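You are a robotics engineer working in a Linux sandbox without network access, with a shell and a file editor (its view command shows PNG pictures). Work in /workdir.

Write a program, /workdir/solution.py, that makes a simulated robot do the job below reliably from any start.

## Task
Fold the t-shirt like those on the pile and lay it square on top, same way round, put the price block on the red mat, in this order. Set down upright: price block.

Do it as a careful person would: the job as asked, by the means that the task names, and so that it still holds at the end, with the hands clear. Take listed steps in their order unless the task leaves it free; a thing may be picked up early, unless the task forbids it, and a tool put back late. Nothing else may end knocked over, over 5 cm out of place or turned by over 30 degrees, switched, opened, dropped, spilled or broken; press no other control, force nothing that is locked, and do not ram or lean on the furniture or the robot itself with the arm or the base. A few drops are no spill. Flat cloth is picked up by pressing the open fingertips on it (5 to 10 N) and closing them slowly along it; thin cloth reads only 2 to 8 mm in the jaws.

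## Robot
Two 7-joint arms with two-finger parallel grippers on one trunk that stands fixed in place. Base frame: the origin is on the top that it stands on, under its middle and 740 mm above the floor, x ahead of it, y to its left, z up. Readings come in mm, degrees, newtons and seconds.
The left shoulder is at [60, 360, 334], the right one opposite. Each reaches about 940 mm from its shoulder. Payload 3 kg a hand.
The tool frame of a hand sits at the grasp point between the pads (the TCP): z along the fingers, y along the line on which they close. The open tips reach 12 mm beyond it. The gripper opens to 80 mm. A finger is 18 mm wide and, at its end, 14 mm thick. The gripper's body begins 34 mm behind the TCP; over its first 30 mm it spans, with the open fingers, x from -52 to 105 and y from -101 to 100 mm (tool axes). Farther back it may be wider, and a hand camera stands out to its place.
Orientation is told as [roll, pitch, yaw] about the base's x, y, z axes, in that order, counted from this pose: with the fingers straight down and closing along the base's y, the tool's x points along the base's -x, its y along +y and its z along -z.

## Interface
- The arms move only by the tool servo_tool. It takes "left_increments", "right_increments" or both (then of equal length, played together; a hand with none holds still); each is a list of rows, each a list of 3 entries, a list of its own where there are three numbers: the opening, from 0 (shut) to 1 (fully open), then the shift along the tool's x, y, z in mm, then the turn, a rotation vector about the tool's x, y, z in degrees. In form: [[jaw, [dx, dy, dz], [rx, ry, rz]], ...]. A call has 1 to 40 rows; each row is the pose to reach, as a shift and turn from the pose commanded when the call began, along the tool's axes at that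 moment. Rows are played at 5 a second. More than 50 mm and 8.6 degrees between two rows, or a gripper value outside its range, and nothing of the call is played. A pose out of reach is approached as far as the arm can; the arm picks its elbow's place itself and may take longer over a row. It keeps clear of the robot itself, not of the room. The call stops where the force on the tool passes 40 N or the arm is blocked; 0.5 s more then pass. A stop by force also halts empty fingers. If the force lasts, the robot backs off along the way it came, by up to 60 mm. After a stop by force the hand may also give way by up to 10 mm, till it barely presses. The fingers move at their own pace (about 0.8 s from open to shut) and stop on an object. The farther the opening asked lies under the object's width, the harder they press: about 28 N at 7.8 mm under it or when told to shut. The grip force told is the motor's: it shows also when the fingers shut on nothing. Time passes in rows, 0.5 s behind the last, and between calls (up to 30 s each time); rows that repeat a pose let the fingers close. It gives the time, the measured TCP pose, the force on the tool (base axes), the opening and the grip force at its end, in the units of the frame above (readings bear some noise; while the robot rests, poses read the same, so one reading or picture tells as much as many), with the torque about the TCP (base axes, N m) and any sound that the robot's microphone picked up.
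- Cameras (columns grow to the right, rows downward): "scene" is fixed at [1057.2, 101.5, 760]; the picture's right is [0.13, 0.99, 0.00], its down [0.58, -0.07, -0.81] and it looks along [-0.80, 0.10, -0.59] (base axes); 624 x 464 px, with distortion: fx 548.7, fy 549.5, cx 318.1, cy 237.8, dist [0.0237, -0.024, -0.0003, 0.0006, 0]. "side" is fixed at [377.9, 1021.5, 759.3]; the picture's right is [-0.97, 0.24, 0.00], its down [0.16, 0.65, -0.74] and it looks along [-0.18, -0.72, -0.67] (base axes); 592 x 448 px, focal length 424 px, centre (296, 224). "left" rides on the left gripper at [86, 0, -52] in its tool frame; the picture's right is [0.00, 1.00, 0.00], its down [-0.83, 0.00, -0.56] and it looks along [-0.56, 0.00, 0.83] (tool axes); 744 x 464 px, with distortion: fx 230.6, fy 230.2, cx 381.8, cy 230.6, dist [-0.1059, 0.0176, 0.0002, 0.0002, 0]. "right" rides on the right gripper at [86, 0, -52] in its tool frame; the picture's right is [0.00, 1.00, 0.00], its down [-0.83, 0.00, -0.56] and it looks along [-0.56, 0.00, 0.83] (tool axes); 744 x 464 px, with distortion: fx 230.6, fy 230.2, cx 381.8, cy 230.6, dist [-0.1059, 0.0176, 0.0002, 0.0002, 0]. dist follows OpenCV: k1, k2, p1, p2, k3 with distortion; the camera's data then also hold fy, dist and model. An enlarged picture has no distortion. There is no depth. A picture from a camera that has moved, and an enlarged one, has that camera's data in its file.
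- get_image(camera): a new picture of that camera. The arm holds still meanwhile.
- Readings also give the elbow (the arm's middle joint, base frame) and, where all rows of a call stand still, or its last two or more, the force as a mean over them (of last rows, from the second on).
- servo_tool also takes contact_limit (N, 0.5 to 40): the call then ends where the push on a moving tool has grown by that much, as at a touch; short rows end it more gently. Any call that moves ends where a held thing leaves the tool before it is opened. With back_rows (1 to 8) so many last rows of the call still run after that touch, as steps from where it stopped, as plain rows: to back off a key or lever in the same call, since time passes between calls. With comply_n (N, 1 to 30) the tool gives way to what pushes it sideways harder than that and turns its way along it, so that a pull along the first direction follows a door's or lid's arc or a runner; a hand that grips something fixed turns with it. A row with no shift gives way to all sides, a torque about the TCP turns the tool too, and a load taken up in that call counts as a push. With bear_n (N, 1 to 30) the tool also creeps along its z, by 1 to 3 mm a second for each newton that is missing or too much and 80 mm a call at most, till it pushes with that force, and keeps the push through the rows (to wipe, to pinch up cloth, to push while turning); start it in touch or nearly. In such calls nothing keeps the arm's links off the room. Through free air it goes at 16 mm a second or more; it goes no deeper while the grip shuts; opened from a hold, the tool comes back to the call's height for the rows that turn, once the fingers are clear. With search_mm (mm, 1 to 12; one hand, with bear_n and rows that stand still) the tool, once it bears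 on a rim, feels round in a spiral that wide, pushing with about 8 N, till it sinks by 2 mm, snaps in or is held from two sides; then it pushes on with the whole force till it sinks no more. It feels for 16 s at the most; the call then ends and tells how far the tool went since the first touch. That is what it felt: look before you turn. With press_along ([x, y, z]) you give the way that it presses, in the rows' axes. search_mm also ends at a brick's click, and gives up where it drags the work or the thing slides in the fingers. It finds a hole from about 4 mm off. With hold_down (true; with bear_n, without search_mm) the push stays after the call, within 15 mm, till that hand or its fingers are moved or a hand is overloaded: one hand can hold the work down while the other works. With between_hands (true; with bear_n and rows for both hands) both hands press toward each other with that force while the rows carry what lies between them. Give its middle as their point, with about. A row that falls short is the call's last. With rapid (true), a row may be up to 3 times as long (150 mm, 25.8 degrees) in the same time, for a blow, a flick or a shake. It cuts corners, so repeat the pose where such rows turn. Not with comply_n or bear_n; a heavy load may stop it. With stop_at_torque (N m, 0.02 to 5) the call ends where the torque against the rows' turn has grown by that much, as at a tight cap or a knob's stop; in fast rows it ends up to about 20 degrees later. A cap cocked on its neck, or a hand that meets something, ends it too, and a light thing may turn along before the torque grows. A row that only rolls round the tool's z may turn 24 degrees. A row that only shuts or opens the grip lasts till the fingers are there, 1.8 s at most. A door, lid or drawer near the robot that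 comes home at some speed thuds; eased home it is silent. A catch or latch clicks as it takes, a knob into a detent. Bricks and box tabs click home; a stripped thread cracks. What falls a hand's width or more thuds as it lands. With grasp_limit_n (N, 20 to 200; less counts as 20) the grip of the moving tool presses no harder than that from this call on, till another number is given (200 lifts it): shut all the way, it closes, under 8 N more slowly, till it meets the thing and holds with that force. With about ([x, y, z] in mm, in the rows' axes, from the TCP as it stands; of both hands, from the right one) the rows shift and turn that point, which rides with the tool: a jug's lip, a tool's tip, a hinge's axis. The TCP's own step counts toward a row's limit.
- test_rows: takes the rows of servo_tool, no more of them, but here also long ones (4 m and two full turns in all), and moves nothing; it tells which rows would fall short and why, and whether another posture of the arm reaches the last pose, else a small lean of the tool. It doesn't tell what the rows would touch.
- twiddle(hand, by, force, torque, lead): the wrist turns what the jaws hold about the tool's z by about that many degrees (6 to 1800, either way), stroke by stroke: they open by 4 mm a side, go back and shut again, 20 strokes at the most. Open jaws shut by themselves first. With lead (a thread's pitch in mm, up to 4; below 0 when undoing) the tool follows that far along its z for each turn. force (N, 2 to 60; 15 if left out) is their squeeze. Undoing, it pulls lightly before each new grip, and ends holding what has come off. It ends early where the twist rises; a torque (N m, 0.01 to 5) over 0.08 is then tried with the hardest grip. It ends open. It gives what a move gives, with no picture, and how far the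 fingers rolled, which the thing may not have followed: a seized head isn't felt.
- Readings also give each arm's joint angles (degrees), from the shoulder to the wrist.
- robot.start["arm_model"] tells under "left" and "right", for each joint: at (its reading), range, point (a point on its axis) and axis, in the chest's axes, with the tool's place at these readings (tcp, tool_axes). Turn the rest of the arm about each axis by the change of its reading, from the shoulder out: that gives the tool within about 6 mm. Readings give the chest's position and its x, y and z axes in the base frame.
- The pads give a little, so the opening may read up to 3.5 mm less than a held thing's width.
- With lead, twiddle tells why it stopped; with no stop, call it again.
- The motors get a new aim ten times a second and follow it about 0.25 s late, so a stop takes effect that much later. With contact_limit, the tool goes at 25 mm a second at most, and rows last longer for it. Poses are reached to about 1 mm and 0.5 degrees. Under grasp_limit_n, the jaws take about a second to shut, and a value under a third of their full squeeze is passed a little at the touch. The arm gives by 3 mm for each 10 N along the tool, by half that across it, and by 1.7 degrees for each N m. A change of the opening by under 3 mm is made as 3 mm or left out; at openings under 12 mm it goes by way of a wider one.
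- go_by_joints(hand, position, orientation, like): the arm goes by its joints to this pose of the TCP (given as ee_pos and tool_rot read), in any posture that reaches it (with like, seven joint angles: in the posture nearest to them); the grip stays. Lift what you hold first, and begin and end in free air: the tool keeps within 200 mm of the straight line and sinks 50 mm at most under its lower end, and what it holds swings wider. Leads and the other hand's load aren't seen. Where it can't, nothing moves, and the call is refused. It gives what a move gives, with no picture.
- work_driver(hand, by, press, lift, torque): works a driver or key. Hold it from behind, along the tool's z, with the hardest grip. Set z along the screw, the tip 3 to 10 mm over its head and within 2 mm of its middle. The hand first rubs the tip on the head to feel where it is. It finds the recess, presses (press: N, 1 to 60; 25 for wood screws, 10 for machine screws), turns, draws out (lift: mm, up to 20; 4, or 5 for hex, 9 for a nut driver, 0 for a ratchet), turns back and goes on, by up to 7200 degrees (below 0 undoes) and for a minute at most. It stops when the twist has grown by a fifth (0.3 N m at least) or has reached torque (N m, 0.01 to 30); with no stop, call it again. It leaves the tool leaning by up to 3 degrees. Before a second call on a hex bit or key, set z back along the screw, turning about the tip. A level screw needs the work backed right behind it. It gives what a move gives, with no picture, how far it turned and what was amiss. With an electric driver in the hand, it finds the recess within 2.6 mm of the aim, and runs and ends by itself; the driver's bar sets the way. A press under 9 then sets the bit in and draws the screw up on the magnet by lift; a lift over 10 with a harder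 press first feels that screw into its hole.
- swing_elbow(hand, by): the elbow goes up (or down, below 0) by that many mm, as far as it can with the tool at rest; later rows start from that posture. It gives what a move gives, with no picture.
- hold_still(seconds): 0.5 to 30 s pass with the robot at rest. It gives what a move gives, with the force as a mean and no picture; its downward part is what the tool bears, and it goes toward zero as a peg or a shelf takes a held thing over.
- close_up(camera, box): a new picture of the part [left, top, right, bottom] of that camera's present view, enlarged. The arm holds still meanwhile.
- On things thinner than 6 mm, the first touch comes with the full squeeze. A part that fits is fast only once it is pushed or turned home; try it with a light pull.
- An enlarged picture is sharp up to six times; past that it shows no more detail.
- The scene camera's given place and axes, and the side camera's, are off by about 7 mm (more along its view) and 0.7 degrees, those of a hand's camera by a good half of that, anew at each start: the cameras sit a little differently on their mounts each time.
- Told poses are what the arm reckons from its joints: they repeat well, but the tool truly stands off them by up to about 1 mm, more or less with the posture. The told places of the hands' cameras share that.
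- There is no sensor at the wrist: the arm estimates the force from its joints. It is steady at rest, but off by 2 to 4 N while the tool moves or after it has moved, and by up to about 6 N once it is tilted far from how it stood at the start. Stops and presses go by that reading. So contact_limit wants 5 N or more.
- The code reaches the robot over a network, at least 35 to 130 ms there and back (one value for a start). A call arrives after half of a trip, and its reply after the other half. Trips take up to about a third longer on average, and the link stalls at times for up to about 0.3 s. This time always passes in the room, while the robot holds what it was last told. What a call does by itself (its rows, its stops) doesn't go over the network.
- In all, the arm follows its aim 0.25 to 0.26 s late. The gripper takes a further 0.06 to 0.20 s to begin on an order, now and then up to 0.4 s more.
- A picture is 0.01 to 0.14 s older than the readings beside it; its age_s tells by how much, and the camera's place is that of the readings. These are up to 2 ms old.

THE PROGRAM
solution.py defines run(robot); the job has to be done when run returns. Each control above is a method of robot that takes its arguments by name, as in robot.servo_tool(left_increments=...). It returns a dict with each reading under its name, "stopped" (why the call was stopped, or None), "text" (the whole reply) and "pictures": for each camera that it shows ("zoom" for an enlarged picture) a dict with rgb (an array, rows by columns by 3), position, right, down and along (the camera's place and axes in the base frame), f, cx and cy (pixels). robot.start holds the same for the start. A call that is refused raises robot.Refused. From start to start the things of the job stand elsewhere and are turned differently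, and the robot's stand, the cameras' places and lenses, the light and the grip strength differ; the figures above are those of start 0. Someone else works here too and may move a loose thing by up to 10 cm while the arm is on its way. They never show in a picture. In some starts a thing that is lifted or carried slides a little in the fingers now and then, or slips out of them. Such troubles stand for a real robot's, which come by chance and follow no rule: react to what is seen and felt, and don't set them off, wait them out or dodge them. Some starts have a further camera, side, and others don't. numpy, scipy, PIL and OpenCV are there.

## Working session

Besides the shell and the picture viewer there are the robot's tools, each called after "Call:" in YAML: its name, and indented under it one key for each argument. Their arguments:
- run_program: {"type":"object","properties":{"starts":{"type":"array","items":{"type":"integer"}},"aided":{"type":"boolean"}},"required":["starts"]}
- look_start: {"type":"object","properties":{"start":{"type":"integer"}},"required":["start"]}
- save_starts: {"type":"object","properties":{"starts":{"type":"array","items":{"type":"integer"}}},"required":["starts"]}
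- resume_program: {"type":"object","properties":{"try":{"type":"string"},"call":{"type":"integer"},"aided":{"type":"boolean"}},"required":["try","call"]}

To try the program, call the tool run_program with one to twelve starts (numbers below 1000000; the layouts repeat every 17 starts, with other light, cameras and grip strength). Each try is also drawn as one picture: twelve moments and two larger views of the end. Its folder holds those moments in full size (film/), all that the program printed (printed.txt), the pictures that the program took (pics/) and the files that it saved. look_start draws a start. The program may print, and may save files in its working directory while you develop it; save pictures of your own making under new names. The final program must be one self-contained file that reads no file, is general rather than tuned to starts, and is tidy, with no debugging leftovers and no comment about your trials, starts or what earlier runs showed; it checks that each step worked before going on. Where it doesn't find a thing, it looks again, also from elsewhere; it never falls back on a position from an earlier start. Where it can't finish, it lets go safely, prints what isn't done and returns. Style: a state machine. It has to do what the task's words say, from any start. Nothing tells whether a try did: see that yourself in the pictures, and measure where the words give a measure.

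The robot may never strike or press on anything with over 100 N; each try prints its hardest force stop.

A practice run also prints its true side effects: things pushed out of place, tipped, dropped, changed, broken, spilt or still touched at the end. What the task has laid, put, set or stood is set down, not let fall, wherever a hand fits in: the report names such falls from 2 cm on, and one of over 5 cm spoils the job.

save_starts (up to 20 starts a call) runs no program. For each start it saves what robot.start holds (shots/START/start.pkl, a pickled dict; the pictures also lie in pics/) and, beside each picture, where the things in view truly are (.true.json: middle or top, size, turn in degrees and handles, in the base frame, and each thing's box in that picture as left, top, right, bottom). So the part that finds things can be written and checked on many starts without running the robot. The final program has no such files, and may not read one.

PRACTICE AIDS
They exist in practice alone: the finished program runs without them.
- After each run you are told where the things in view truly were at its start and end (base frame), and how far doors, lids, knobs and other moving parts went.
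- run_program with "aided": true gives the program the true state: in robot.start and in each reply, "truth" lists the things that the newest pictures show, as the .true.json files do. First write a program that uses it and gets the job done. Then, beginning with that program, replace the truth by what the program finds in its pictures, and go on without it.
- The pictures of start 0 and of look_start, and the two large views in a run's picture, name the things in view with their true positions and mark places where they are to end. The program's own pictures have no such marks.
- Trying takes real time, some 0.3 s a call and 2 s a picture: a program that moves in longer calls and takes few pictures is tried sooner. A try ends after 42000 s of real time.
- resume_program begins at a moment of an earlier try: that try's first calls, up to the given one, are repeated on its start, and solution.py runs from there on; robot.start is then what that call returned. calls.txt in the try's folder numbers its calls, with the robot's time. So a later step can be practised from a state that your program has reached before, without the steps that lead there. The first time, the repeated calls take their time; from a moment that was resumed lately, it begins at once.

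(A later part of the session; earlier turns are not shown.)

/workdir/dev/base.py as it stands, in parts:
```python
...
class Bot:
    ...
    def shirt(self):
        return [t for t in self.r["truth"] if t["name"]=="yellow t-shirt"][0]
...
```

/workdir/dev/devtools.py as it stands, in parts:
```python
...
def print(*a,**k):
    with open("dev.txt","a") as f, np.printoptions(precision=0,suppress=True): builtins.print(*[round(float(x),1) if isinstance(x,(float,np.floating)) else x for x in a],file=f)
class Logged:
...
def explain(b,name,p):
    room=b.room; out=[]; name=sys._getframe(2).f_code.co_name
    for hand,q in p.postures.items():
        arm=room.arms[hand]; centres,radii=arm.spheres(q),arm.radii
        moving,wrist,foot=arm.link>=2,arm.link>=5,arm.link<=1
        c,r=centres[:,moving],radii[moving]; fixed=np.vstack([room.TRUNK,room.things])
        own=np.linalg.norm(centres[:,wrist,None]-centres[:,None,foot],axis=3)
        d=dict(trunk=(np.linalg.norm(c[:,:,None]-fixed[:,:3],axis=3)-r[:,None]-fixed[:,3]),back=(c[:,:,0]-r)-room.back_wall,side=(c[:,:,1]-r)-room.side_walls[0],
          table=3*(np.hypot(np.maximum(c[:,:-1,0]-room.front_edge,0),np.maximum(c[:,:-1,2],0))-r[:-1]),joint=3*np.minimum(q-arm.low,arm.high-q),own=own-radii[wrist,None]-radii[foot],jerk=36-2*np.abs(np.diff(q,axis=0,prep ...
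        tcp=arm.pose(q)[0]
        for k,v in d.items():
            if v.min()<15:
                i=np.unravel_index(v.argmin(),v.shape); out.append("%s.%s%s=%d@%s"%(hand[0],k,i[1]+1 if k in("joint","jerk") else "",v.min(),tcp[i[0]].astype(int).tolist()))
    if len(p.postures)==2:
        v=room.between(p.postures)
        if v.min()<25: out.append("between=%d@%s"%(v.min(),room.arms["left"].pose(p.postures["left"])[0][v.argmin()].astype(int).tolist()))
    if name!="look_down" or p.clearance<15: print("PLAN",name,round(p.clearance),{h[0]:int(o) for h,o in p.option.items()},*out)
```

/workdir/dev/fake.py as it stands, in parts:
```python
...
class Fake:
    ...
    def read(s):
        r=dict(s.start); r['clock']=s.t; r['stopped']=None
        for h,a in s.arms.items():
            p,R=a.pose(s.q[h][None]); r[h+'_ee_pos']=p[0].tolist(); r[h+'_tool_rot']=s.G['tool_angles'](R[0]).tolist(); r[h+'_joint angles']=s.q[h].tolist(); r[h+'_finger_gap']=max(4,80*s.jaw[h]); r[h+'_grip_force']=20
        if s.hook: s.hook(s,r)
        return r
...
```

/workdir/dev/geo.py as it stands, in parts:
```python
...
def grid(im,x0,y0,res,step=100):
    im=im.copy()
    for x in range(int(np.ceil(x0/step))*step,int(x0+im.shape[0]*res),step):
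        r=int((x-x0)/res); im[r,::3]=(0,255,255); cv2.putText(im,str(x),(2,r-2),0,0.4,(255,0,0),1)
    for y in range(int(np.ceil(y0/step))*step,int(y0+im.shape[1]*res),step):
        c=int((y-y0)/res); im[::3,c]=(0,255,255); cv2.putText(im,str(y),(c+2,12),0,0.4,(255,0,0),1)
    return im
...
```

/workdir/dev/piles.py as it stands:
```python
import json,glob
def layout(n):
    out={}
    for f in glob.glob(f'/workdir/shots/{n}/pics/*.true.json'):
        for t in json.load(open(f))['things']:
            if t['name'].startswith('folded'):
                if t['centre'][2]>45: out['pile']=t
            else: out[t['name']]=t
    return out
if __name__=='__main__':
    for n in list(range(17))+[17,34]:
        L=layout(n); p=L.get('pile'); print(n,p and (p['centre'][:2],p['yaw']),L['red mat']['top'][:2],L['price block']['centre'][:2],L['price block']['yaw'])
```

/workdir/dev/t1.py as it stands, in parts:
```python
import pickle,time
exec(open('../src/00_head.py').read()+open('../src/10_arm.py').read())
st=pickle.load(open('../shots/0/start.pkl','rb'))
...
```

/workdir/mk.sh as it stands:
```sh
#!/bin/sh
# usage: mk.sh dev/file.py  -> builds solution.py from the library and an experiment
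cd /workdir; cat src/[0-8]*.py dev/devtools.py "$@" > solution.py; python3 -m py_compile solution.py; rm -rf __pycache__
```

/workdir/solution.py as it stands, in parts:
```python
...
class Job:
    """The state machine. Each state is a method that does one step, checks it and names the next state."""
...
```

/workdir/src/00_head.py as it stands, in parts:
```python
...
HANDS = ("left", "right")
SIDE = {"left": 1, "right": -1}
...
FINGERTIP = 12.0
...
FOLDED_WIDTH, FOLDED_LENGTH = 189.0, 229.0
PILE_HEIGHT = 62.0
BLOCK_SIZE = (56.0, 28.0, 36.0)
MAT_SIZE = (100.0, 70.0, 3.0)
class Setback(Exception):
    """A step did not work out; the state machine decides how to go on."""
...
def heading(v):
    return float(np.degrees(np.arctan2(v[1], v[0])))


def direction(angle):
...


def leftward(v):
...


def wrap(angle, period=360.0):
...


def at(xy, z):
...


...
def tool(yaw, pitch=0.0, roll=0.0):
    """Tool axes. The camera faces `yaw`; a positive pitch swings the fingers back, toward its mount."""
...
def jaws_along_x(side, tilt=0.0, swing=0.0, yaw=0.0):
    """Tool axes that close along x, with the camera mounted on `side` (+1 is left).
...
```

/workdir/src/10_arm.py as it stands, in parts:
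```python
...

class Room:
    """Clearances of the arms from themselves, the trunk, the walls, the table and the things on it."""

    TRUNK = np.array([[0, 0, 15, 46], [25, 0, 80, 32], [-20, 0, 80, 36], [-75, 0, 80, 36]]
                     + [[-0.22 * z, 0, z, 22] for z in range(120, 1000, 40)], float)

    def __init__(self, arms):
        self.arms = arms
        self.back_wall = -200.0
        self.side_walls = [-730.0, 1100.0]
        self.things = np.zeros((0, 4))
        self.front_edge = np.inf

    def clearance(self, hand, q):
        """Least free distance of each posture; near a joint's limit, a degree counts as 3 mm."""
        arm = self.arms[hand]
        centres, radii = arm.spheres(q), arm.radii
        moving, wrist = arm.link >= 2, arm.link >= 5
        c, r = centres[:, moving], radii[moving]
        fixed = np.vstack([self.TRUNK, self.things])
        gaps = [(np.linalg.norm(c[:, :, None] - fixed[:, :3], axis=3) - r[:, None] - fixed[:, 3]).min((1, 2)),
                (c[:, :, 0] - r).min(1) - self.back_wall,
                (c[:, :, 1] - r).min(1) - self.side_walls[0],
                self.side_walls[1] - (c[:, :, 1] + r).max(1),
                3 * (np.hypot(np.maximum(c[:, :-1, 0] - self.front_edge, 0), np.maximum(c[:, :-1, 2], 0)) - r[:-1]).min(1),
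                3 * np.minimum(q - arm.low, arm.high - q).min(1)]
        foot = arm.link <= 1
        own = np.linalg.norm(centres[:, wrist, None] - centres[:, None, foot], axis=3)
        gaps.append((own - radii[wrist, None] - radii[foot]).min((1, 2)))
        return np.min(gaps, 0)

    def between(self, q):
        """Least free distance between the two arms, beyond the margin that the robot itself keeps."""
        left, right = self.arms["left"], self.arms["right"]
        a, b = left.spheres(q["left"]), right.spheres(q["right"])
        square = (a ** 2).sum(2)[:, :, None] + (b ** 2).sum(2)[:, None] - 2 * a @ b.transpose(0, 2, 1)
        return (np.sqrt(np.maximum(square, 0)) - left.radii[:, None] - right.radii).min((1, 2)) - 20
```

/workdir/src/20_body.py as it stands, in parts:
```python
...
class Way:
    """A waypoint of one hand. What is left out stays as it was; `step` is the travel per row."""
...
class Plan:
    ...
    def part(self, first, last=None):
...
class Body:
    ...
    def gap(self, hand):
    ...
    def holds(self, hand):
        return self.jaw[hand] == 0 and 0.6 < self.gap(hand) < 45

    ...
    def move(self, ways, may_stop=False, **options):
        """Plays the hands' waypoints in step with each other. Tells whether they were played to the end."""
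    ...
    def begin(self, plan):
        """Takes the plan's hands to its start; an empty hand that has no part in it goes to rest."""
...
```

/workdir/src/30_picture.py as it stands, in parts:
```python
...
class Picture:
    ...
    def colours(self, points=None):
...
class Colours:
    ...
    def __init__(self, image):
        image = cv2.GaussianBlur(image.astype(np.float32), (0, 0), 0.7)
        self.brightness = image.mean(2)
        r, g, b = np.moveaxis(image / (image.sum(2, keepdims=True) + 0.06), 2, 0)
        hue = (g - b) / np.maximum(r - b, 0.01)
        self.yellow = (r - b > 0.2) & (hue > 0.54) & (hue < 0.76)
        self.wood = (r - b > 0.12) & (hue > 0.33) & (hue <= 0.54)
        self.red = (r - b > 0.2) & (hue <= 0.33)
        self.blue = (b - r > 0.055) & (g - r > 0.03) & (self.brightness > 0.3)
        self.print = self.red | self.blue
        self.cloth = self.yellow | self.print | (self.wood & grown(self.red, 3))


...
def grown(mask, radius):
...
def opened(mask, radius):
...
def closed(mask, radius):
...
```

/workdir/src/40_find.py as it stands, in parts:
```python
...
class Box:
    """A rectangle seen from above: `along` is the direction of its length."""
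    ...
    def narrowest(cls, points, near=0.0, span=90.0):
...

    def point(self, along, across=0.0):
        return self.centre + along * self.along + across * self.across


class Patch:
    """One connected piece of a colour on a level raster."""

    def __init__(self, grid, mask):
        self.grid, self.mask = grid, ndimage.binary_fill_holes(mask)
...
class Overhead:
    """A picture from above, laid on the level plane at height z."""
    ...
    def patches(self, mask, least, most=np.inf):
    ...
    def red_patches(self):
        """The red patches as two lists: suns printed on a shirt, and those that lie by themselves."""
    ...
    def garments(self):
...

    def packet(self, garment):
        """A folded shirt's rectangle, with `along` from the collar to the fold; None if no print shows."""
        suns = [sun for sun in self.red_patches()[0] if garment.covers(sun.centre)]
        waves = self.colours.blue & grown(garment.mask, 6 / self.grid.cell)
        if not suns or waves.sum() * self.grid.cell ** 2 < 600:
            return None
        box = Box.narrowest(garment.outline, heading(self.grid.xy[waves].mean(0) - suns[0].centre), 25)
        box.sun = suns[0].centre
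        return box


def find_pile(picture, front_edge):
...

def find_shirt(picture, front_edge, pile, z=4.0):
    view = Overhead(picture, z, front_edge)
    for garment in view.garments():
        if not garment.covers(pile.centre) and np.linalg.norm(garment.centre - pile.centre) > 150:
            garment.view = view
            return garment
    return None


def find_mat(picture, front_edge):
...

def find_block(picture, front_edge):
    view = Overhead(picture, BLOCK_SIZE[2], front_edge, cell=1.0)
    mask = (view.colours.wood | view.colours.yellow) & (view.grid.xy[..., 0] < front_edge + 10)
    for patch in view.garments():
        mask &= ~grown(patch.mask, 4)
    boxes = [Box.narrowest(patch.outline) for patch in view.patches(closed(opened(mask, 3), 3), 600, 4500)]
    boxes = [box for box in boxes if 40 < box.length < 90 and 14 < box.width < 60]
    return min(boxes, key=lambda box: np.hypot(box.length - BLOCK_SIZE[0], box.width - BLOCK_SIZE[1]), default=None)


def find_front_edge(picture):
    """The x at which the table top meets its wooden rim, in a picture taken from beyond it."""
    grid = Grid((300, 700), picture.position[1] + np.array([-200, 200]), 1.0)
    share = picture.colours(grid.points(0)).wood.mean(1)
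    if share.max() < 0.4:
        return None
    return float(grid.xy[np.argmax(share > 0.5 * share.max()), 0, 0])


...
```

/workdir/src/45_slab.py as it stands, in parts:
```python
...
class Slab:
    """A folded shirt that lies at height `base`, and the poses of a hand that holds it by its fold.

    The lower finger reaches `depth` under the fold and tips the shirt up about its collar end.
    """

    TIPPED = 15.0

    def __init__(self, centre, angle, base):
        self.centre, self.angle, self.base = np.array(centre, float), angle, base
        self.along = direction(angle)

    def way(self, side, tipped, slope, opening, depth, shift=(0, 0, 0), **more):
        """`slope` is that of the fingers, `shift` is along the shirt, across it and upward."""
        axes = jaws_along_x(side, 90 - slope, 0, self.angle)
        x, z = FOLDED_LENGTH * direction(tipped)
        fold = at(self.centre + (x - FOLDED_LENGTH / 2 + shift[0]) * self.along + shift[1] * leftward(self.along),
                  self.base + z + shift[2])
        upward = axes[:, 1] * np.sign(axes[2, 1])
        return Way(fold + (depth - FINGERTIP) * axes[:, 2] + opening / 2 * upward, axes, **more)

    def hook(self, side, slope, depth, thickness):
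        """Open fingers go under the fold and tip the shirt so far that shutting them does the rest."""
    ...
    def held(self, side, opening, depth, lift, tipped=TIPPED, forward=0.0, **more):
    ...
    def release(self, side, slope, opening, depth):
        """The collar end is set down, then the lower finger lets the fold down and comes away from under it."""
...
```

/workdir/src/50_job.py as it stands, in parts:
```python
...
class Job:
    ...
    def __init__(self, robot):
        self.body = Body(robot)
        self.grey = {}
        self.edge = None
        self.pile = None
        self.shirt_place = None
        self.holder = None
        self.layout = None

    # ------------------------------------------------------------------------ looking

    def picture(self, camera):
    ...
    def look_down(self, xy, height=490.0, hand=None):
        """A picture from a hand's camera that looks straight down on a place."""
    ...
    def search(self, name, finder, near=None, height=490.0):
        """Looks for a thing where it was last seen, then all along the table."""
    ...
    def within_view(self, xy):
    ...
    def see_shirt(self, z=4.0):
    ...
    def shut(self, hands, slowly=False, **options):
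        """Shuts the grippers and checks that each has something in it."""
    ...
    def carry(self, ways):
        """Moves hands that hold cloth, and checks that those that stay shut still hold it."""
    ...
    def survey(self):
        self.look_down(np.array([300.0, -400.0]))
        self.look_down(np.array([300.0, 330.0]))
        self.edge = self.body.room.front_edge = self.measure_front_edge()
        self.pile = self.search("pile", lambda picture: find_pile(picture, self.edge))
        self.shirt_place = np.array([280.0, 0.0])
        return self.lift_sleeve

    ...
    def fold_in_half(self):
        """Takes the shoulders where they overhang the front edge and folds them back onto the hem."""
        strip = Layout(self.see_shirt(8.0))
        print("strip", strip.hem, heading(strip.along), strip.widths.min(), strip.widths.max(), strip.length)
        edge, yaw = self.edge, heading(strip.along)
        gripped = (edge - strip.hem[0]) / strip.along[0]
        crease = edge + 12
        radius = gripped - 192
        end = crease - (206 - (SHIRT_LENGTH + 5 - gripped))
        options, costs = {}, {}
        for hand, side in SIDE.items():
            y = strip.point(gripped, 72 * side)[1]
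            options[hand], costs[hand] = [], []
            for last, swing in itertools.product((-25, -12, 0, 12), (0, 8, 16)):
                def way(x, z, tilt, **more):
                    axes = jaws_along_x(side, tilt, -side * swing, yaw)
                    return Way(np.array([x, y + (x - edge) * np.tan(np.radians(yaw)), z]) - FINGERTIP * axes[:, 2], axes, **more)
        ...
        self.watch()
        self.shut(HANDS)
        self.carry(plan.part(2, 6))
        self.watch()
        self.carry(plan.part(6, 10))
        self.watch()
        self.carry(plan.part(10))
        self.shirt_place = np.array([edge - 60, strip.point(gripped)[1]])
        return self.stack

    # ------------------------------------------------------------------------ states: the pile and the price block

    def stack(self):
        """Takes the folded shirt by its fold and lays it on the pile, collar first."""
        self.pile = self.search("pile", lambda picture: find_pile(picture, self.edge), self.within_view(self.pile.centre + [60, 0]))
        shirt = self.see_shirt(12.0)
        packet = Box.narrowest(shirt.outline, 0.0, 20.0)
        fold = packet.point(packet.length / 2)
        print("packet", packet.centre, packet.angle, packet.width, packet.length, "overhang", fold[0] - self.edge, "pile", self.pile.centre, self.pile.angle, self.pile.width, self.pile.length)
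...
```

View /tmp/s.png

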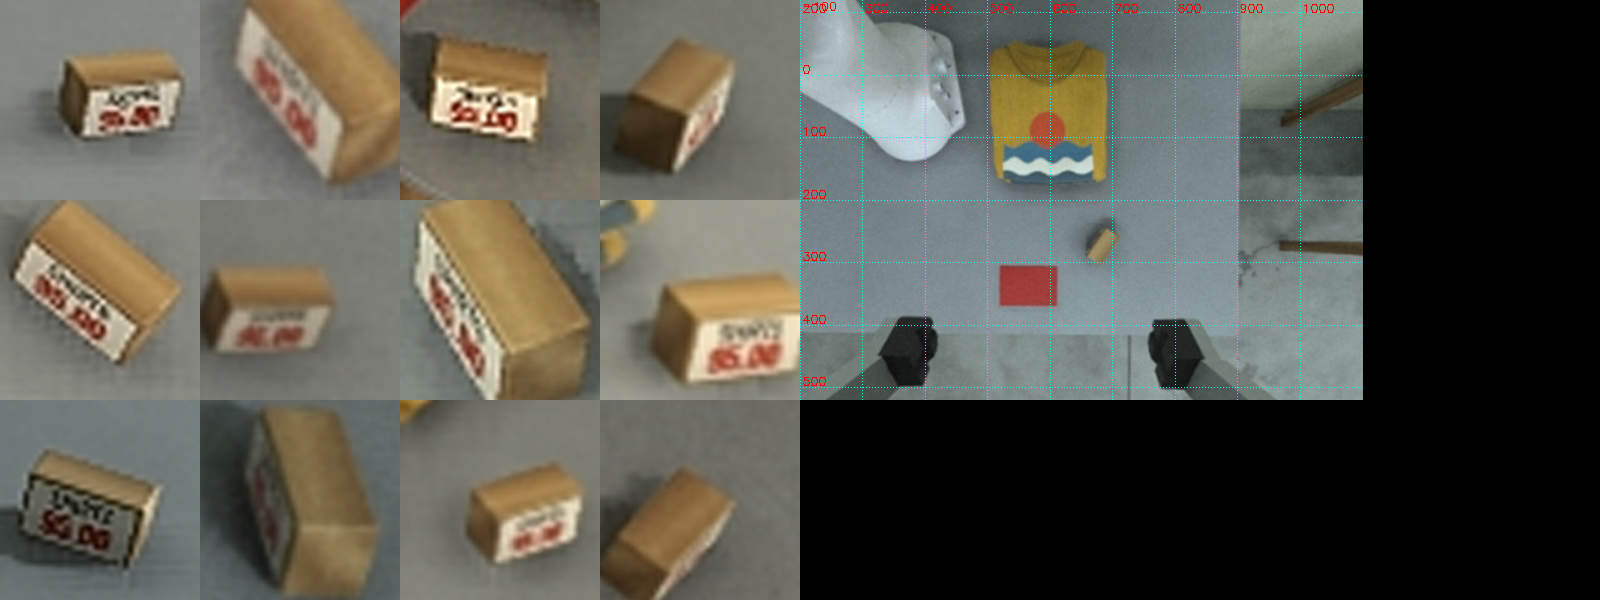

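```bash
cd /workdir && python3 - <<'E'
import re
p='src/40_find.py'; s=open(p).read()
a=s.index('    def packet(self, garment):'); b=s.index('def find_shirt(')
s=s[:a]+'''    def prints(self):
        """For each print that shows: the middle of its sun and the rectangle round its waves."""
        found = []
        for sun in self.red_patches()[0]:
            waves = self.grid.xy[opened(self.colours.blue, 1) & (np.linalg.norm(self.grid.xy - sun.centre, axis=2) < 115)]
            if len(waves) * self.grid.cell ** 2 > 500:
                found.append((sun, Box.narrowest(waves, heading(waves.mean(0) - sun.centre) + 90, 20)))
        return found


def find_slab(picture, front_edge, base, near=None):
    """A pressed shirt of the pile that lies at height `base`, told by its flat and whole print."""
    slabs = [Slab(sun.centre - Slab.SUN * direction(waves.angle - 90), waves.angle - 90, base)
             for sun, waves in Overhead(picture, base + Slab.THICKNESS, front_edge).prints()
             if 1600 < sun.area < 2600 and 112 < waves.length < 140 and 44 < waves.width < 70]
    return next((slab for slab in slabs if near is None or np.linalg.norm(slab.centre - near) < 130), None)


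'''+s[b:]
a=s.index('def find_block('); b=s.index('def find_front_edge(')
s=s[:a]+'''def find_block(picture, front_edge):
    """The top of the upright price block."""
    view = Overhead(picture, BLOCK_SIZE[2], front_edge, cell=1.0)
    x, y = np.moveaxis(view.grid.xy, 2, 0)
    mask = (view.colours.wood | view.colours.yellow) & (x < front_edge + 10) & (y > TABLE_SIDES[0]) & (y < TABLE_SIDES[1])
    for patch in view.garments():
        mask &= ~grown(patch.mask, 4)
    boxes = []
    for patch in view.patches(closed(opened(mask, 3), 3), 600, 4500):
        lit = view.colours.brightness > 0.72 * np.percentile(view.colours.brightness[patch.mask], 80)
        boxes += [Box.narrowest(top.outline) for top in view.patches(opened(patch.mask & lit, 3), 500)[:1]]
    boxes = [box for box in boxes if 40 < box.length < 80 and 14 < box.width < 50]
    return min(boxes, key=lambda box: np.hypot(box.length - BLOCK_SIZE[0], box.width - BLOCK_SIZE[1]), default=None)


'''+s[b:]
s=s.replace('''    def point(self, along, across=0.0):
        return self.centre + along * self.along + across * self.across


class Patch''','''    def point(self, along, across=0.0):
        return self.centre + along * self.along + across * self.across

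    def local(self, xy):
        return (np.asarray(xy) - self.centre) @ np.array([self.along, self.across]).T


class Patch''')
open(p,'w').write(s)
p='src/00_head.py'; s=open(p).read()
s=s.replace('''PILE_HEIGHT = 62.0
''','''TABLE_SIDES = (-730.0, 900.0)
''')
open(p,'w').write(s)
p='src/10_arm.py'; s=open(p).read()
s=s.replace('''        self.side_walls = [-730.0, 1100.0]
''','''        self.side_walls = [TABLE_SIDES[0], 1100.0]
''')
open(p,'w').write(s)
p='src/45_slab.py'; s=open(p).read()
s=s.replace('''    TIPPED = 15.0

    def __init__(self, centre, angle, base):
        self.centre, self.angle, self.base = np.array(centre, float), angle, base
        self.along = direction(angle)
''','''    THICKNESS, SUN, TIPPED = 21.0, 32.0, 15.0

    def __init__(self, centre, angle, base):
        self.centre, self.angle, self.base = np.array(centre, float), wrap(angle), base
        self.along = direction(angle)

    point, local = Box.point, Box.local

    @property
    def across(self):
        return leftward(self.along)

    def spheres(self, top):
        """The pile as an obstacle, up to a height."""
        return [[*self.point(a, b), z, 35] for a in np.linspace(-82, 82, 5) for b in np.linspace(-62, 62, 4) for z in (20, top - 35)]
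''').replace("shift[1] * leftward(self.along)","shift[1] * self.across")
open(p,'w').write(s)

p='src/50_job.py'; s=open(p).read()
a=s.index('    # ------------------------------------------------------------------------ states: the pile and the price block')
s=s[:a]
s=s.replace('''        self.pile = self.search("pile", lambda picture: find_pile(picture, self.edge))
''','''        self.pile = self.search("pile", lambda picture: find_slab(picture, self.edge, 2 * Slab.THICKNESS))
''').replace('''        return self.stack
''','''        return self.clear_front
''').replace('''        self.layout = None
''','''        self.layout = None
        self.tray = None
        self.block_place = None
''')
s=s.replace("radius = gripped - 192","radius = gripped - 182").replace("crease - (206 - (SHIRT","crease - (216 - (SHIRT")
open(p,'w').write(s)
open('src/60_pile.py','w').write('''    # ------------------------------------------------------------------------ states: onto the pile

    SLID_OUT, OVERHANG, GRIPPED = 38.0, 40.0, 27.0

    def see_slab(self, near, base):
        return self.search("pile's top shirt", lambda picture: find_slab(picture, self.edge, base, near),
                           self.within_view(near + [50, 0]))

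    def see_packet(self, z=12.0):
        return Box.narrowest(self.see_shirt(z).outline, 0.0, 20.0)

    def clear_front(self):
        """Sets the price block aside if it stands where the hand has to reach under the pile's top shirt."""
        self.pile = self.see_slab(self.pile.centre, self.pile.base)
        block, mat = self.see_block(), self.see_mat()

        def in_the_way(xy, margin):
            along, across = self.pile.local(xy)
            return along < 380 and abs(across) < 80 + margin

        if not in_the_way(block.centre, 0):
            return self.slide_tray_out
        spots = [np.array([self.edge - 50, y]) for y in block.centre[1] + np.arange(-300, 301, 10) if y < TABLE_SIDES[1] - 90]
        spots = [spot for spot in spots if not in_the_way(spot, 20) and np.linalg.norm(spot - mat.centre) > 100]
        self.move_block(block, min(spots, key=lambda spot: np.linalg.norm(spot - block.centre)), 0.0)
        return self.clear_front

    def slide_tray_out(self):
        """Pushes the pile's top shirt forward from behind, so that a finger can get under its fold."""
        pile = self.pile
        tray = self.tray = self.see_slab(pile.centre, pile.base)
        short = self.SLID_OUT - pile.local(tray.centre)[0]
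        if short < 8:
            return self.fetch_tray
        options, costs = [], []
        for offset, swing, tilt, side in itertools.product((0, 25, 50, 70), (0, 12, 24), (0, -10, 10), (-1, 1)):
            axes = jaws_along_x(side, tilt, -swing, tray.angle)
            contact = tray.point(-FOLDED_LENGTH / 2, offset)
            push = (tray.centre - contact) / (FOLDED_LENGTH / 2)

            def way(forward, z, **more):
                return Way(at(contact - 14 * tray.along + forward * push, tray.base + z) - FINGERTIP * axes[:, 2], axes, **more)
            options.append([way(-14, 68), way(-14, 9, step=20), way(short + 2, 9, step=8), way(short - 8, 9), way(short - 8, 78)])
            costs.append(0.2 * (offset + swing + abs(tilt)))
        plan = self.body.plan({"left": options}, {"left": costs})
        self.body.begin(plan)
        self.body.move({"left": [Way(jaw=0, rows=3)]})
        self.body.move(plan.ways)
        return self.slide_tray_out

    def ferry(self, source, target, thickness, hook_slope, depth, release_slope):
        """Carries the tray, held by its fold, between the pile and the table's front edge."""
        def over(slab, level, tipped=10, **more):
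            return [slab.held(side, thickness, depth + 4, self.pile.base + level - slab.base, tipped, **more)]

        out = [Slab([max(slab.centre[0], 295), slab.centre[1]], slab.angle / 2, slab.base) for slab in (source, target)]
        options = []
        for side in (1, -1):
            options.append(source.hook(side, hook_slope, depth, thickness) + over(source, 50, step=12)
                           + over(out[0], 62, step=25) + over(out[1], 62, step=25) + over(target, 50, step=25)
                           + target.release(side, release_slope, thickness, depth + 4))
        plan = self.body.plan({"left": options})
        self.body.begin(plan)
        self.body.move(plan.part(0, 5))
        self.shut(["left"])
        self.carry(plan.part(5, 6))
        self.watch()
        self.carry(plan.part(6, 11))
        self.watch()
        self.body.move(plan.part(11))

    def fetch_tray(self):
        """Lays the pile's top shirt beside the folded one, where both hands reach it."""
        packet = self.see_packet()
        desk = Slab([self.edge + self.OVERHANG + 3 - FOLDED_LENGTH / 2, packet.centre[1] + 235], 0, 0)
        self.ferry(self.tray, desk, Slab.THICKNESS, 45, 28, 30)
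        self.tray = self.see_slab(desk.centre, 0)
        return self.load_tray

    def load_tray(self):
        """Lifts the folded shirt by both ends of its fold and lays it on the tray, collar first."""
        packet, tray = self.see_packet(), self.tray
        print("packet", packet.centre, packet.angle, packet.length, packet.width, "tray", tray.centre, tray.angle)
        front = packet.point(packet.length / 2)
        if front[0] < self.edge + 12:
            raise Setback("the fold does not overhang the front edge")
        gripped = front[0] - self.edge - 2
        hanging, end = packet.length - gripped, packet.length / 2 - gripped
        options, costs = {}, {}
        for hand, side in SIDE.items():
            grip, goal = packet.point(end, 76 * side), tray.point(end, 76 * side)
            options[hand], costs[hand] = [], []
            for first, tilt, second, last in itertools.product((0, 12), (15, 30, 45), (0, 15, 30), (45, 60)):
                def way(xy, z, tilt, yaw, swing, **more):
                    axes = jaws_along_x(side, tilt, -side * swing, yaw)
                    return Way(at(xy, z) - FINGERTIP * axes[:, 2], axes, **more)

                def taking(forward, z, tilt, **more):
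                    return way(grip + forward * packet.along, z, tilt, packet.angle, first, **more)

                def laying(forward, z, tilt, **more):
                    return way(goal + forward * tray.along, Slab.THICKNESS + z, tilt, tray.angle, second, **more)
                options[hand].append([
                    taking(43, 34, 62, jaw=1.0), taking(0, 8, 62, step=15), taking(-5, 50, 45, step=20),
                    taking(-50, 150, 20, step=25), taking(-110, hanging + 70, 5, step=25),
                    laying(-hanging - 25, hanging + 48, tilt, step=30), laying(-hanging - 19, hanging + 14, tilt, step=15),
                    laying(21 - hanging, hanging - 18, max(tilt, 20), step=15),
                    laying(-0.53 * hanging, 0.63 * hanging, max(tilt, 30), step=20), laying(-40, 60, last, step=20),
                    laying(0, 19, last, step=15), laying(0, 28, last, jaw=0.35, rows=3), laying(gripped + 22, 28, last, step=12),
                    laying(gripped + 30, 130, 30)])
                costs[hand].append(0.5 * first + 0.3 * (tilt + second + 60 - last))
        plan = self.body.plan(options, costs)
        self.body.begin(plan)
        self.body.move(plan.part(0, 2))
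        self.shut(HANDS)
        self.carry(plan.part(2, 6))
        self.watch()
        self.carry(plan.part(6, 11))
        self.watch()
        self.carry(plan.part(11))
        self.shirt_place = tray.centre
        packet = self.see_packet(Slab.THICKNESS + 8)
        print("loaded", tray.local(packet.centre), packet.angle - tray.angle, packet.length, packet.width)
        self.watch()
        return self.return_tray

    def return_tray(self):
        """Takes the tray back to the pile, with the folded shirt on it."""
        target = Slab(self.pile.point(self.SLID_OUT - 2), self.pile.angle, self.pile.base)
        self.ferry(self.tray, target, Slab.THICKNESS + 6, 18, 24, 40)
        return self.push_tray_home

    def push_tray_home(self):
        """Pushes the tray back till it is flush with the shirts under it."""
        pile, options, costs = self.pile, [], []
        for yaw, lean in itertools.product((0, 180), (30, 40, 20)):
            axes = tool(pile.angle + yaw, lean * np.cos(np.radians(yaw)))

            def way(forward, z, **more):
                return Way(at(pile.point(FOLDED_LENGTH / 2 + forward), pile.base + z) - FINGERTIP * axes[:, 2], axes, **more)
            options.append([way(70, 80, jaw=1.0), way(70, 10), way(1, 10, step=8), way(30, 12), way(45, 100)])
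            costs.append(0.4 * abs(lean - 30))
        plan = self.body.plan({"left": options}, {"left": costs})
        self.body.begin(plan)
        self.body.move(plan.ways)
        self.look_down(self.within_view(pile.centre + [50, 0]))
        self.watch()
        return self.put_block

    # ------------------------------------------------------------------------ states: the price block

    def see_mat(self):
        return self.search("red mat", lambda picture: find_mat(picture, self.edge), np.array([self.edge - 110, self.pile.centre[1]]))

    def see_block(self):
        def finder(picture):
            return find_block(picture, self.edge)
        near = np.array([self.edge - 110, self.pile.centre[1] + 80]) if self.block_place is None else self.block_place
        block = self.search("price block", finder, self.search("price block", finder, near).centre, 290.0)
        self.block_place = block.centre
        return block

    def move_block(self, block, goal, level):
        """Carries the price block low over the table and sets it down on a surface at height `level`."""
        grip, options, costs, widths = 20.0, [], [], []
        for offset, pitch, spin, bow in itertools.product((0, 90, 180, 270), (0, 20, -20), range(-90, 91, 30), (0, 50)):
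            width = BLOCK_SIZE[0] if offset % 180 else BLOCK_SIZE[1]
            yaw, middle = block.angle + offset, (block.centre + goal) / 2 + [bow, 0]
            options.append([Way(at(block.centre, 140), tool(yaw, pitch), min((width + 32) / 80, 1.0)), Way(at(block.centre, grip)),
                            Way(at(block.centre, grip + 14), step=10), Way(at(middle, grip + 14), tool(yaw + spin / 2, pitch), step=25),
                            Way(at(goal, grip + 14), tool(yaw + spin, pitch), step=25), Way(at(goal, grip + level - 3)),
                            Way(at(goal, 140))])
            costs.append(0.2 * (width + abs(pitch) + abs(wrap(block.angle + spin, 90))) + 0.05 * (abs(spin) + bow))
            widths.append(width)
        self.body.room.things = np.array(self.pile.spheres(100.0))
        try:
            plan = self.body.plan({"left": options}, {"left": costs})
            self.body.begin(plan)
        finally:
            self.body.room.things = np.zeros((0, 4))
        width = widths[plan.option["left"]]
        self.body.move(plan.part(0, 1))
        again = find_block(self.picture("left"), self.edge)
        print("block", block.centre, block.angle, block.length, block.width, "again", again and (again.centre, again.angle, again.length, again.width))
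        self.body.move({"left": [Way(at(block.centre, 62))]})
        self.body.move(plan.part(1, 2), contact_limit=9)
        self.shut(["left"])
        self.carry(plan.part(2, 5))
        self.body.move(plan.part(5, 6), may_stop=True, contact_limit=7)
        self.body.move({"left": [Way(jaw=min((width + 18) / 80, 1.0), rows=4), Way(at(goal, 140), step=25)]})
        self.block_place = goal

    def put_block(self):
        mat, block = self.see_mat(), self.see_block()
        if np.abs(mat.local(block.centre)).max() < 14:
            return None
        self.move_block(block, mat.centre, MAT_SIZE[2])
        return self.put_block

    def watch(self):
        pass

''')
p='src/20_body.py'; s=open(p).read()
s=s.replace("0.6 < self.gap(hand) < 45","0.6 < self.gap(hand) < 65")
open(p,'w').write(s)
E
cat > dev/e19.py <<'E'
def run(robot):
    job=Dev(Logged(robot)); b=job.body; job.edge=b.room.front_edge=482.
    job.pile=Slab([212,546],-3,42); job.shirt_place=np.array([400.,20]); state=job.clear_front; n=0
    try:
        while state and n<14:
            print("STATE",state.__name__,"call",job.body.robot.n); state=state(); n+=1
    except Setback as e: print("SETBACK",e); job.watch()
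    except Exception:
        import traceback; print(traceback.format_exc())
E
cd dev; sed -i 's/g.Box.narrowest(w).angle-s\[.yaw.\],180))/g.Box.narrowest(w).angle-s["yaw"],180),(lambda q:q and ((q.centre-c).round(),round(g.wrap(q.angle-s["yaw"]+90),1)))(g.find_slab(P,edge,42)))/' blockfit.py; python3 blockfit.py | sed 's/array//g; s/np.float64//g'
```

```text
/023_start1 block None mat (([ 0., -1.]), (-90.0), 96, 66) pca -1.8 box 1.5 (([ 3., -4.]), (1.7))
023_start13 block (([-2., -2.]), -1, 54, 23) mat (([ 0., -1.]), (-90.0), 96, 66) pca -0.0 box 0.5 (([ 2., -3.]), (0.8))
/023_start2 block None mat (([-5., -2.]), (-90.0), 96, 64) pca 0.8 box -1.0 (([ 2., -2.]), (-0.7))
/023_start5 block (([-1., -4.]), 1, 53, 15) mat (([-7.,  0.]), (-90.0), 96, 68) pca -0.5 box -0.5 (([-3.,  0.]), (0.3))
024_start13 block (([-2., -2.]), -2, 54, 23) mat (([-1., -1.]), (-90.0), 96, 68) pca 0.0 box 0.5 (([ 1., -3.]), (0.8))
024_start16 block None mat (([-5., -0.]), (-90.0), 98, 68) pca -1.3 box 1.0 (([-4.,  1.]), (0.8))
/024_start2 block None mat (([-5., -2.]), (-90.0), 96, 64) pca 1.0 box -1.0 (([ 2., -2.]), (-0.7))
/024_start5 block (([-1., -4.]), 1, 53, 15) mat (([-7.,  0.]), (-90.0), 96, 68) pca -0.5 box -0.5 (([-3.,  0.]), (0.3))
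/017_start0 block None mat (([ 3., -0.]), (-90.0), 98, 68) pca 1.1 box 1.0 (([ 7., -1.]), (2.2))
/017_start1 block None mat (([ 0., -1.]), (-90.0), 96, 66) pca 1.0 box 1.5 (([ 4., -3.]), (0.6))
017_start10 block (([-0.,  1.]), -2, 53, 26) mat (([0., 3.]), (-90.0), 98, 66) pca 2.6 box 1.5 (([ 5., -1.]), (2.9))
017_start13 block (([-2., -2.]), 0, 55, 24) mat (([ 0., -1.]), (-90.0), 96, 66) pca -1.9 box 1.5 (([ 3., -3.]), (0.4))
/017_start3 block (([-3., -7.]), 2, 55, 25) mat (([-3., -6.]), (-90.0), 98, 68) pca 4.1 box 1.0 (([ 1., -8.]), (0.8))
/017_start4 block (([ 1., -7.]), -8, 53, 16) mat (([-3.,  2.]), (-90.0), 98, 68) pca -0.6 box 1.0 (([-1., -0.]), (0.9))
/017_start5 block (([ 1., -5.]), -4, 53, 15) mat (([-6.,  1.]), (-90.0), 96, 66) pca 0.6 box 0.0 (([-2.,  0.]), (0.5))
/017_start8 block (([-2.,  2.]), -1, 53, 16) mat (([4., 2.]), (-90.0), 96, 66) pca -0.8 box 1.0 (([6., 0.]), (1.0))
```

```bash
cd /workdir && python3 - <<'E'
p='src/30_picture.py'; s=open(p).read()
s=s.replace('''        self.red = (r - b''','''        self.tan = (r - b > 0.1) & (hue > 0.33) & (hue < 0.8)
        self.red = (r - b''')
open(p,'w').write(s)
p='src/40_find.py'; s=open(p).read()
s=s.replace("mask = (view.colours.wood | view.colours.yellow) & (x <","mask = view.colours.tan & (x <")
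open(p,'w').write(s)
E
cd dev; python3 blockfit.py | sed 's/array//g; s/np.float64//g' | cut -c1-60
cat > fakeB.py <<'E'
"""fakeB.py N: the pile states with made-up sightings, to check the kinematics"""
from fake import *
from piles import layout
G={}; exec(open('/workdir/solution.py').read(),G); G['print']=lambda *a:print('   ',*[x for x in a if isinstance(x,(str,int,dict))]) if a[0]=='PLAN' else 0; g=type('g',(),G)
n=int(sys.argv[1]); L=layout(n or 17); os.chdir('/tmp'); edge=L['red mat']['top'][0]+85
f=Fake(G,n); f.room.front_edge=edge; job=g.Job(f); job.edge=job.body.room.front_edge=edge
def rect(c,a,l,w):
    v=g.direction(a); u=g.leftward(v); return g.Box(np.array([np.array(c)+i*l/2*v+j*w/2*u for i,j in ((1,1),(1,-1),(-1,-1),(-1,1))]),a)
job.pile=pile=g.Slab(L['pile']['centre'][:2],L['pile']['yaw']-90,42); W=dict(slab=pile,block=rect(L['price block']['centre'][:2],L['price block']['yaw'],56,28))
py=float(sys.argv[2]) if len(sys.argv)>2 else 10
G['find_slab']=lambda p,e,base,near=None: W['slab'] if base else g.Slab(near-[3,0],0,0)
G['find_block']=lambda *a:W['block']; G['find_mat']=lambda *a:rect(L['red mat']['top'][:2],90,100,70)
job.see_packet=lambda *a:rect((edge+29-109,py),4,218,190)
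mb=job.move_block
def move_block(b,goal,l): print('    block ->',goal.round()); mb(b,goal,l); W['block']=rect(goal,90,56,28)
job.move_block=move_block
state=job.clear_front; k=0
print('LAYOUT',n)
try:
  while state:
    name=state.__name__; state=state()
    if name=='slide_tray_out': W['slab']=g.Slab(pile.point(38),pile.angle,42)
except g.Setback as e: print('    SETBACK',state.__name__,e)
E
cd ..; ./mk.sh dev/e19.py; cd dev; nproc; for n in 0 2 3 8 13 15; do python3 fakeB.py $n > /tmp/f$n.txt 2>&1 & done; wait; cat /tmp/f{0,2,3,8,13,15}.txt | cut -c1-230
```

```text
/023_start1 block (([-1., -3.]), 2, 54, 28) mat (([ 0., -1.]
023_start13 block (([-1., -2.]), -2, 55, 25) mat (([ 0., -1.
/023_start2 block (([-3., -3.]), -3, 56, 28) mat (([-5., -2.
/023_start5 block (([-5., -0.]), 2, 54, 28) mat (([-7.,  0.]
024_start13 block (([-1., -2.]), -2, 55, 25) mat (([-1., -1.
024_start16 block (([-2.,  1.]), -2, 55, 25) mat (([-5., -0.
/024_start2 block (([-4., -3.]), -4, 56, 29) mat (([-5., -2.
/024_start5 block (([-5., -0.]), 2, 54, 28) mat (([-7.,  0.]
/017_start0 block (([3., 1.]), -2, 57, 27) mat (([ 3., -0.])
/017_start1 block (([ 0., -3.]), 1, 54, 29) mat (([ 0., -1.]
017_start10 block (([-0.,  1.]), -2, 54, 28) mat (([0., 3.])
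017_start13 block (([-1., -2.]), 0, 56, 25) mat (([ 0., -1.]
/017_start3 block (([-2., -7.]), 0, 56, 26) mat (([-3., -6.]
/017_start4 block (([-2.,  1.]), 2, 55, 32) mat (([-3.,  2.]
/017_start5 block (([-4., -0.]), 0, 54, 28) mat (([-6.,  1.]
/017_start8 block (([3., 0.]), 0, 55, 25) mat (([4., 2.]), (
2
LAYOUT 8
    block -> [432. 640.]
    PLAN move_block 0 {'l': 48} l.trunk=9@[395, 600, 20] l.joint7=0@[395, 600, 139]
     !! clearance {'left': 0, 'between': 455}
     !! clearance {'left': 0, 'between': 455}
    PLAN slide_tray_out 28 {'l': 70}
    PLAN ferry 35 {'l': 0}
    PLAN load_tray 33 {'l': 25, 'r': 2}
    PLAN ferry 21 {'l': 0}
    PLAN push_tray_home 35 {'l': 3}
    block -> [397. 465.]
    PLAN move_block 35 {'l': 76}
LAYOUT 15
     !! clearance {'left': 6, 'between': 292}
    PLAN slide_tray_out 33 {'l': 14}
    PLAN ferry 35 {'l': 0}
    PLAN load_tray 29 {'l': 31, 'r': 3}
    PLAN ferry 21 {'l': 0}
    PLAN push_tray_home 34 {'l': 1}
    block -> [347. 565.]
    PLAN move_block 27 {'l': 28}bash:  7209 Killed                     python3 fakeB.py $n > /tmp/f$n.txt 2>&1
bash:  7210 Killed                     python3 fakeB.py $n > /tmp/f$n.txt 2>&1
```

```bash
cd /workdir && python3 - <<'E'
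p='src/10_arm.py'; s=open(p).read()
s=s.replace("        self.things = np.zeros((0, 4))\n","        self.pile, self.pile_top = None, 0.0\n")
s=s.replace('''        fixed = np.vstack([self.TRUNK, self.things])
        gaps = [(np.linalg.norm(c[:, :, None] - fixed[:, :3], axis=3) - r[:, None] - fixed[:, 3]).min((1, 2)),
''','''        gaps = [(distances(c, self.TRUNK[None, :, :3]) - r[:, None] - self.TRUNK[:, 3]).min((1, 2)),
''')
s=s.replace('''        own = np.linalg.norm(centres[:, wrist, None] - centres[:, None, foot], axis=3)
        gaps.append((own - radii[wrist, None] - radii[foot]).min((1, 2)))
''','''        gaps.append((distances(centres[:, wrist], centres[:, foot]) - radii[wrist, None] - radii[foot]).min((1, 2)))
        if self.pile is not None:
            outside = np.dstack([np.abs(self.pile.local(c[:, :, :2])) - [FOLDED_LENGTH / 2, FOLDED_WIDTH / 2],
                                 c[:, :, 2] - self.pile_top])
            gaps.append(2 * (np.linalg.norm(np.maximum(outside, 0), axis=2) - r).min(1))
''')
s=s.replace('''        square = (a ** 2).sum(2)[:, :, None] + (b ** 2).sum(2)[:, None] - 2 * a @ b.transpose(0, 2, 1)
        return (np.sqrt(np.maximum(square, 0)) - left.radii[:, None] - right.radii).min((1, 2)) - 20
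''','''        return (distances(a, b) - left.radii[:, None] - right.radii).min((1, 2)) - 20
''')
s=s.replace('''class Room:
''','''def distances(a, b):
    """Between all points of two sets, for a batch of such pairs."""
    square = (a ** 2).sum(2)[:, :, None] + (b ** 2).sum(2)[:, None] - 2 * a @ b.transpose(0, 2, 1)
    return np.sqrt(np.maximum(square, 0))


class Room:
''').replace("the table and the things on it.","the table and the pile.")
open(p,'w').write(s)
p='src/45_slab.py'; s=open(p).read()
a=s.index("    def spheres("); b=s.index("    def way(")
s=s[:a]+s[b:]
open(p,'w').write(s)
p='src/60_pile.py'; s=open(p).read()
s=s.replace("self.body.room.things = np.array(self.pile.spheres(100.0))","self.body.room.pile, self.body.room.pile_top = self.pile, 100.0 if self.tray else 3 * Slab.THICKNESS").replace("self.body.room.things = np.zeros((0, 4))","self.body.room.pile = None")
open(p,'w').write(s)
p='dev/devtools.py'; s=open(p).read()
s=s.replace("fixed=np.vstack([room.TRUNK,room.things])","fixed=room.TRUNK")
open(p,'w').write(s)
E
./mk.sh dev/e19.py; cd dev; for k in "0 1 2 3 4 5 6 7" "8 10 11 12 13 14 15 16"; do (for n in $k; do python3 fakeB.py $n > /tmp/f$n.txt 2>&1; done) & done; wait; for n in 0 1 2 3 4 5 6 7 8 10 11 12 13 14 15 16; do cat /tmp/f$n.txt | sed "s/PLAN//; s/{[^}]*}//; s/  */ /g" | tr '\n' '|' | cut -c1-420; echo; done
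```

```text
LAYOUT 0| block -> [382. 743.]| move_block 35 | slide_tray_out 25 | ferry 34 | load_tray 29 | ferry 21 | push_tray_home 35 | block -> [347. 515.]| move_block 35 |

LAYOUT 1| slide_tray_out 24 | ferry 35 | load_tray 29 | ferry 25 | push_tray_home 35 | block -> [347. 565.]| move_block 9 |

LAYOUT 2| slide_tray_out 23 | ferry 35 | load_tray 29 | ferry 21 | push_tray_home 33 | block -> [347. 565.]| move_block 35 |

LAYOUT 3| block -> [382. 465.]| move_block 35 | slide_tray_out 35 | ferry 35 | load_tray 29 | ferry 21 | push_tray_home 35 | block -> [347. 565.]| move_block 20 |

LAYOUT 4| slide_tray_out 35 | ferry 31 | load_tray 29 | ferry 21 | push_tray_home 29 | block -> [347. 515.]| move_block 35 |

LAYOUT 5| slide_tray_out 20 | ferry 35 | load_tray 33 | ferry 21 | push_tray_home 35 | block -> [397. 565.]| move_block 35 |

LAYOUT 6| block -> [382. 666.]| move_block 35 | slide_tray_out 32 | ferry 35 | load_tray 29 | ferry 21 | push_tray_home 35 | block -> [347. 565.]| move_block 35 |

LAYOUT 7| slide_tray_out 32 | ferry 35 | load_tray 33 | ferry 21 | push_tray_home 35 | block -> [397. 515.]| move_block 26 |

LAYOUT 8| block -> [432. 640.]| move_block 35 | slide_tray_out 28 | ferry 35 | load_tray 33 | ferry 21 | push_tray_home 35 | block -> [397. 465.]| move_block 35 |

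LAYOUT 10| block -> [432. 792.]| move_block 35 | slide_tray_out 35 | ferry 35 | load_tray 33 | ferry 21 | push_tray_home 35 | block -> [397. 565.]| move_block 35 |

LAYOUT 11| slide_tray_out 29 | ferry 35 | load_tray 29 | ferry 21 | push_tray_home 35 | block -> [347. 565.]| move_block 31 |

LAYOUT 12| slide_tray_out 32 | ferry 35 | load_tray 33 | ferry 21 | push_tray_home 35 | block -> [397. 515.]| move_block 35 |

LAYOUT 13| !! clearance | slide_tray_out 35 | ferry 35 | load_tray 33 | ferry 21 | push_tray_home 35 | block -> [397. 515.]| move_block 35 |

LAYOUT 14| slide_tray_out 35 | ferry 35 | load_tray 30 | ferry 21 | push_tray_home 35 | block -> [347. 565.]| move_block 26 |

LAYOUT 15| !! clearance | slide_tray_out 33 | ferry 35 | load_tray 29 | ferry 21 | push_tray_home 34 | block -> [347. 565.]| move_block 35 |

LAYOUT 16| slide_tray_out 27 | ferry 34 | load_tray 33 | ferry 21 | push_tray_home 35 | block -> [397. 465.]| move_block 35 |
```

Call:
resume_program:
  try: "017_start8"
  call: 94
  aided: true

```text
start 8: the program crashed; ended at 191 s after 0 calls; force stops 0; side effects: none; picture: runs/025_start8/film.png
truly, at the start (base frame, mm): yellow t-shirt middle [254.0, -52.0, 26.0], its own corners (two of the hem, then the upper outer ends) [[236.0, -47.0, 1.0], [276.0, -101.0, 1.0], [302.0, -134.0, 5.0], [180.0, 14.0, 1.0]], the middle of its top edge [268.0, -166.0, 1.0], 24% lying open; price block middle [396.0, 600.0, 18.0], turned 73.0 degrees; red mat top [397.0, 465.0, 3.0], turned 90.0 degrees; folded yellow t-shirt middle [212.0, 546.0, 52.0], turned 87.0 degrees; folded yellow t-shirt middle [208.0, 555.0, 31.0], turned 88.0 degrees; folded yellow t-shirt middle [203.0, 551.0, 10.0], turned 85.0 degrees
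truly, at the end (base frame, mm): yellow t-shirt middle [409.0, 18.0, 14.0], its own corners (two of the hem, then the upper outer ends) [[330.0, -37.0, 10.0], [382.0, 101.0, 14.0], [382.0, 44.0, 5.0], [367.0, -7.0, 16.0]], the middle of its top edge [314.0, -3.0, 12.0], 27% lying open; price block middle [396.0, 600.0, 18.0], turned 73.0 degrees; red mat top [397.0, 465.0, 3.0], turned 90.0 degrees
Traceback (most recent call last):
  File "solution.py", line 1447, in run
    job=Dev(Logged(robot)); b=job.body; job.edge=b.room.front_edge=482.
        ^^^
NameError: name 'Dev' is not defined
```

```bash
cd /workdir && python3 - <<'E'
s=open('dev/e13.py').read()
open('dev/devtools.py','a').write(s[:s.index('def run(')]+'''def drive(job,state,most=40):
    n=0
    try:
        while state and n<most:
            print("STATE",state.__name__,"call",job.body.robot.n); state=state(); n+=1
    except Setback as e: print("SETBACK",e); job.watch()
    except Exception:
        import traceback; print(traceback.format_exc())
''')
open('dev/e13.py','w').write('''def run(robot):
    job=Dev(Logged(robot)); job.watch(); drive(job,job.survey)
''')
open('dev/e19.py','w').write('''def run(robot):
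    job=Dev(Logged(robot)); b=job.body; job.edge=b.room.front_edge=482.
    job.pile=Slab([212,546],-3,42); job.shirt_place=np.array([400.,20]); drive(job,job.clear_front,14)
''')
E
./mk.sh dev/e19.py; grep -c "class Dev" solution.py
```

```text
1
```

Call:
resume_program:
  try: "017_start8"
  call: 94
  aided: true

```text
start 8: the program ran to its end; ended at 286 s after 52 calls; force stops 1, the hardest at 48 N; side effects: shop tees was pushed out of place; shop tees is still touched; shop tee is still touched; picture: runs/026_start8/film.png
truly, at the start (base frame, mm): yellow t-shirt middle [254.0, -52.0, 26.0], its own corners (two of the hem, then the upper outer ends) [[236.0, -47.0, 1.0], [276.0, -101.0, 1.0], [302.0, -134.0, 5.0], [180.0, 14.0, 1.0]], the middle of its top edge [268.0, -166.0, 1.0], 24% lying open; price block middle [396.0, 600.0, 18.0], turned 73.0 degrees; red mat top [397.0, 465.0, 3.0], turned 90.0 degrees; folded yellow t-shirt middle [212.0, 546.0, 52.0], turned 87.0 degrees; folded yellow t-shirt middle [208.0, 555.0, 31.0], turned 88.0 degrees; folded yellow t-shirt middle [203.0, 551.0, 10.0], turned 85.0 degrees
truly, at the end (base frame, mm): yellow t-shirt middle [414.0, 20.0, 13.0], its own corners (two of the hem, then the upper outer ends) [[331.0, -35.0, 10.0], [388.0, 105.0, 12.0], [385.0, 46.0, 5.0], [371.0, -5.0, 17.0]], the middle of its top edge [320.0, 3.0, 18.0], 27% lying open; price block middle [427.0, 641.0, 18.0], turned 74.0 degrees; red mat top [397.0, 465.0, 3.0], turned 90.0 degrees; folded yellow t-shirt middle [394.0, 254.0, 10.0], turned 89.0 degrees
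```

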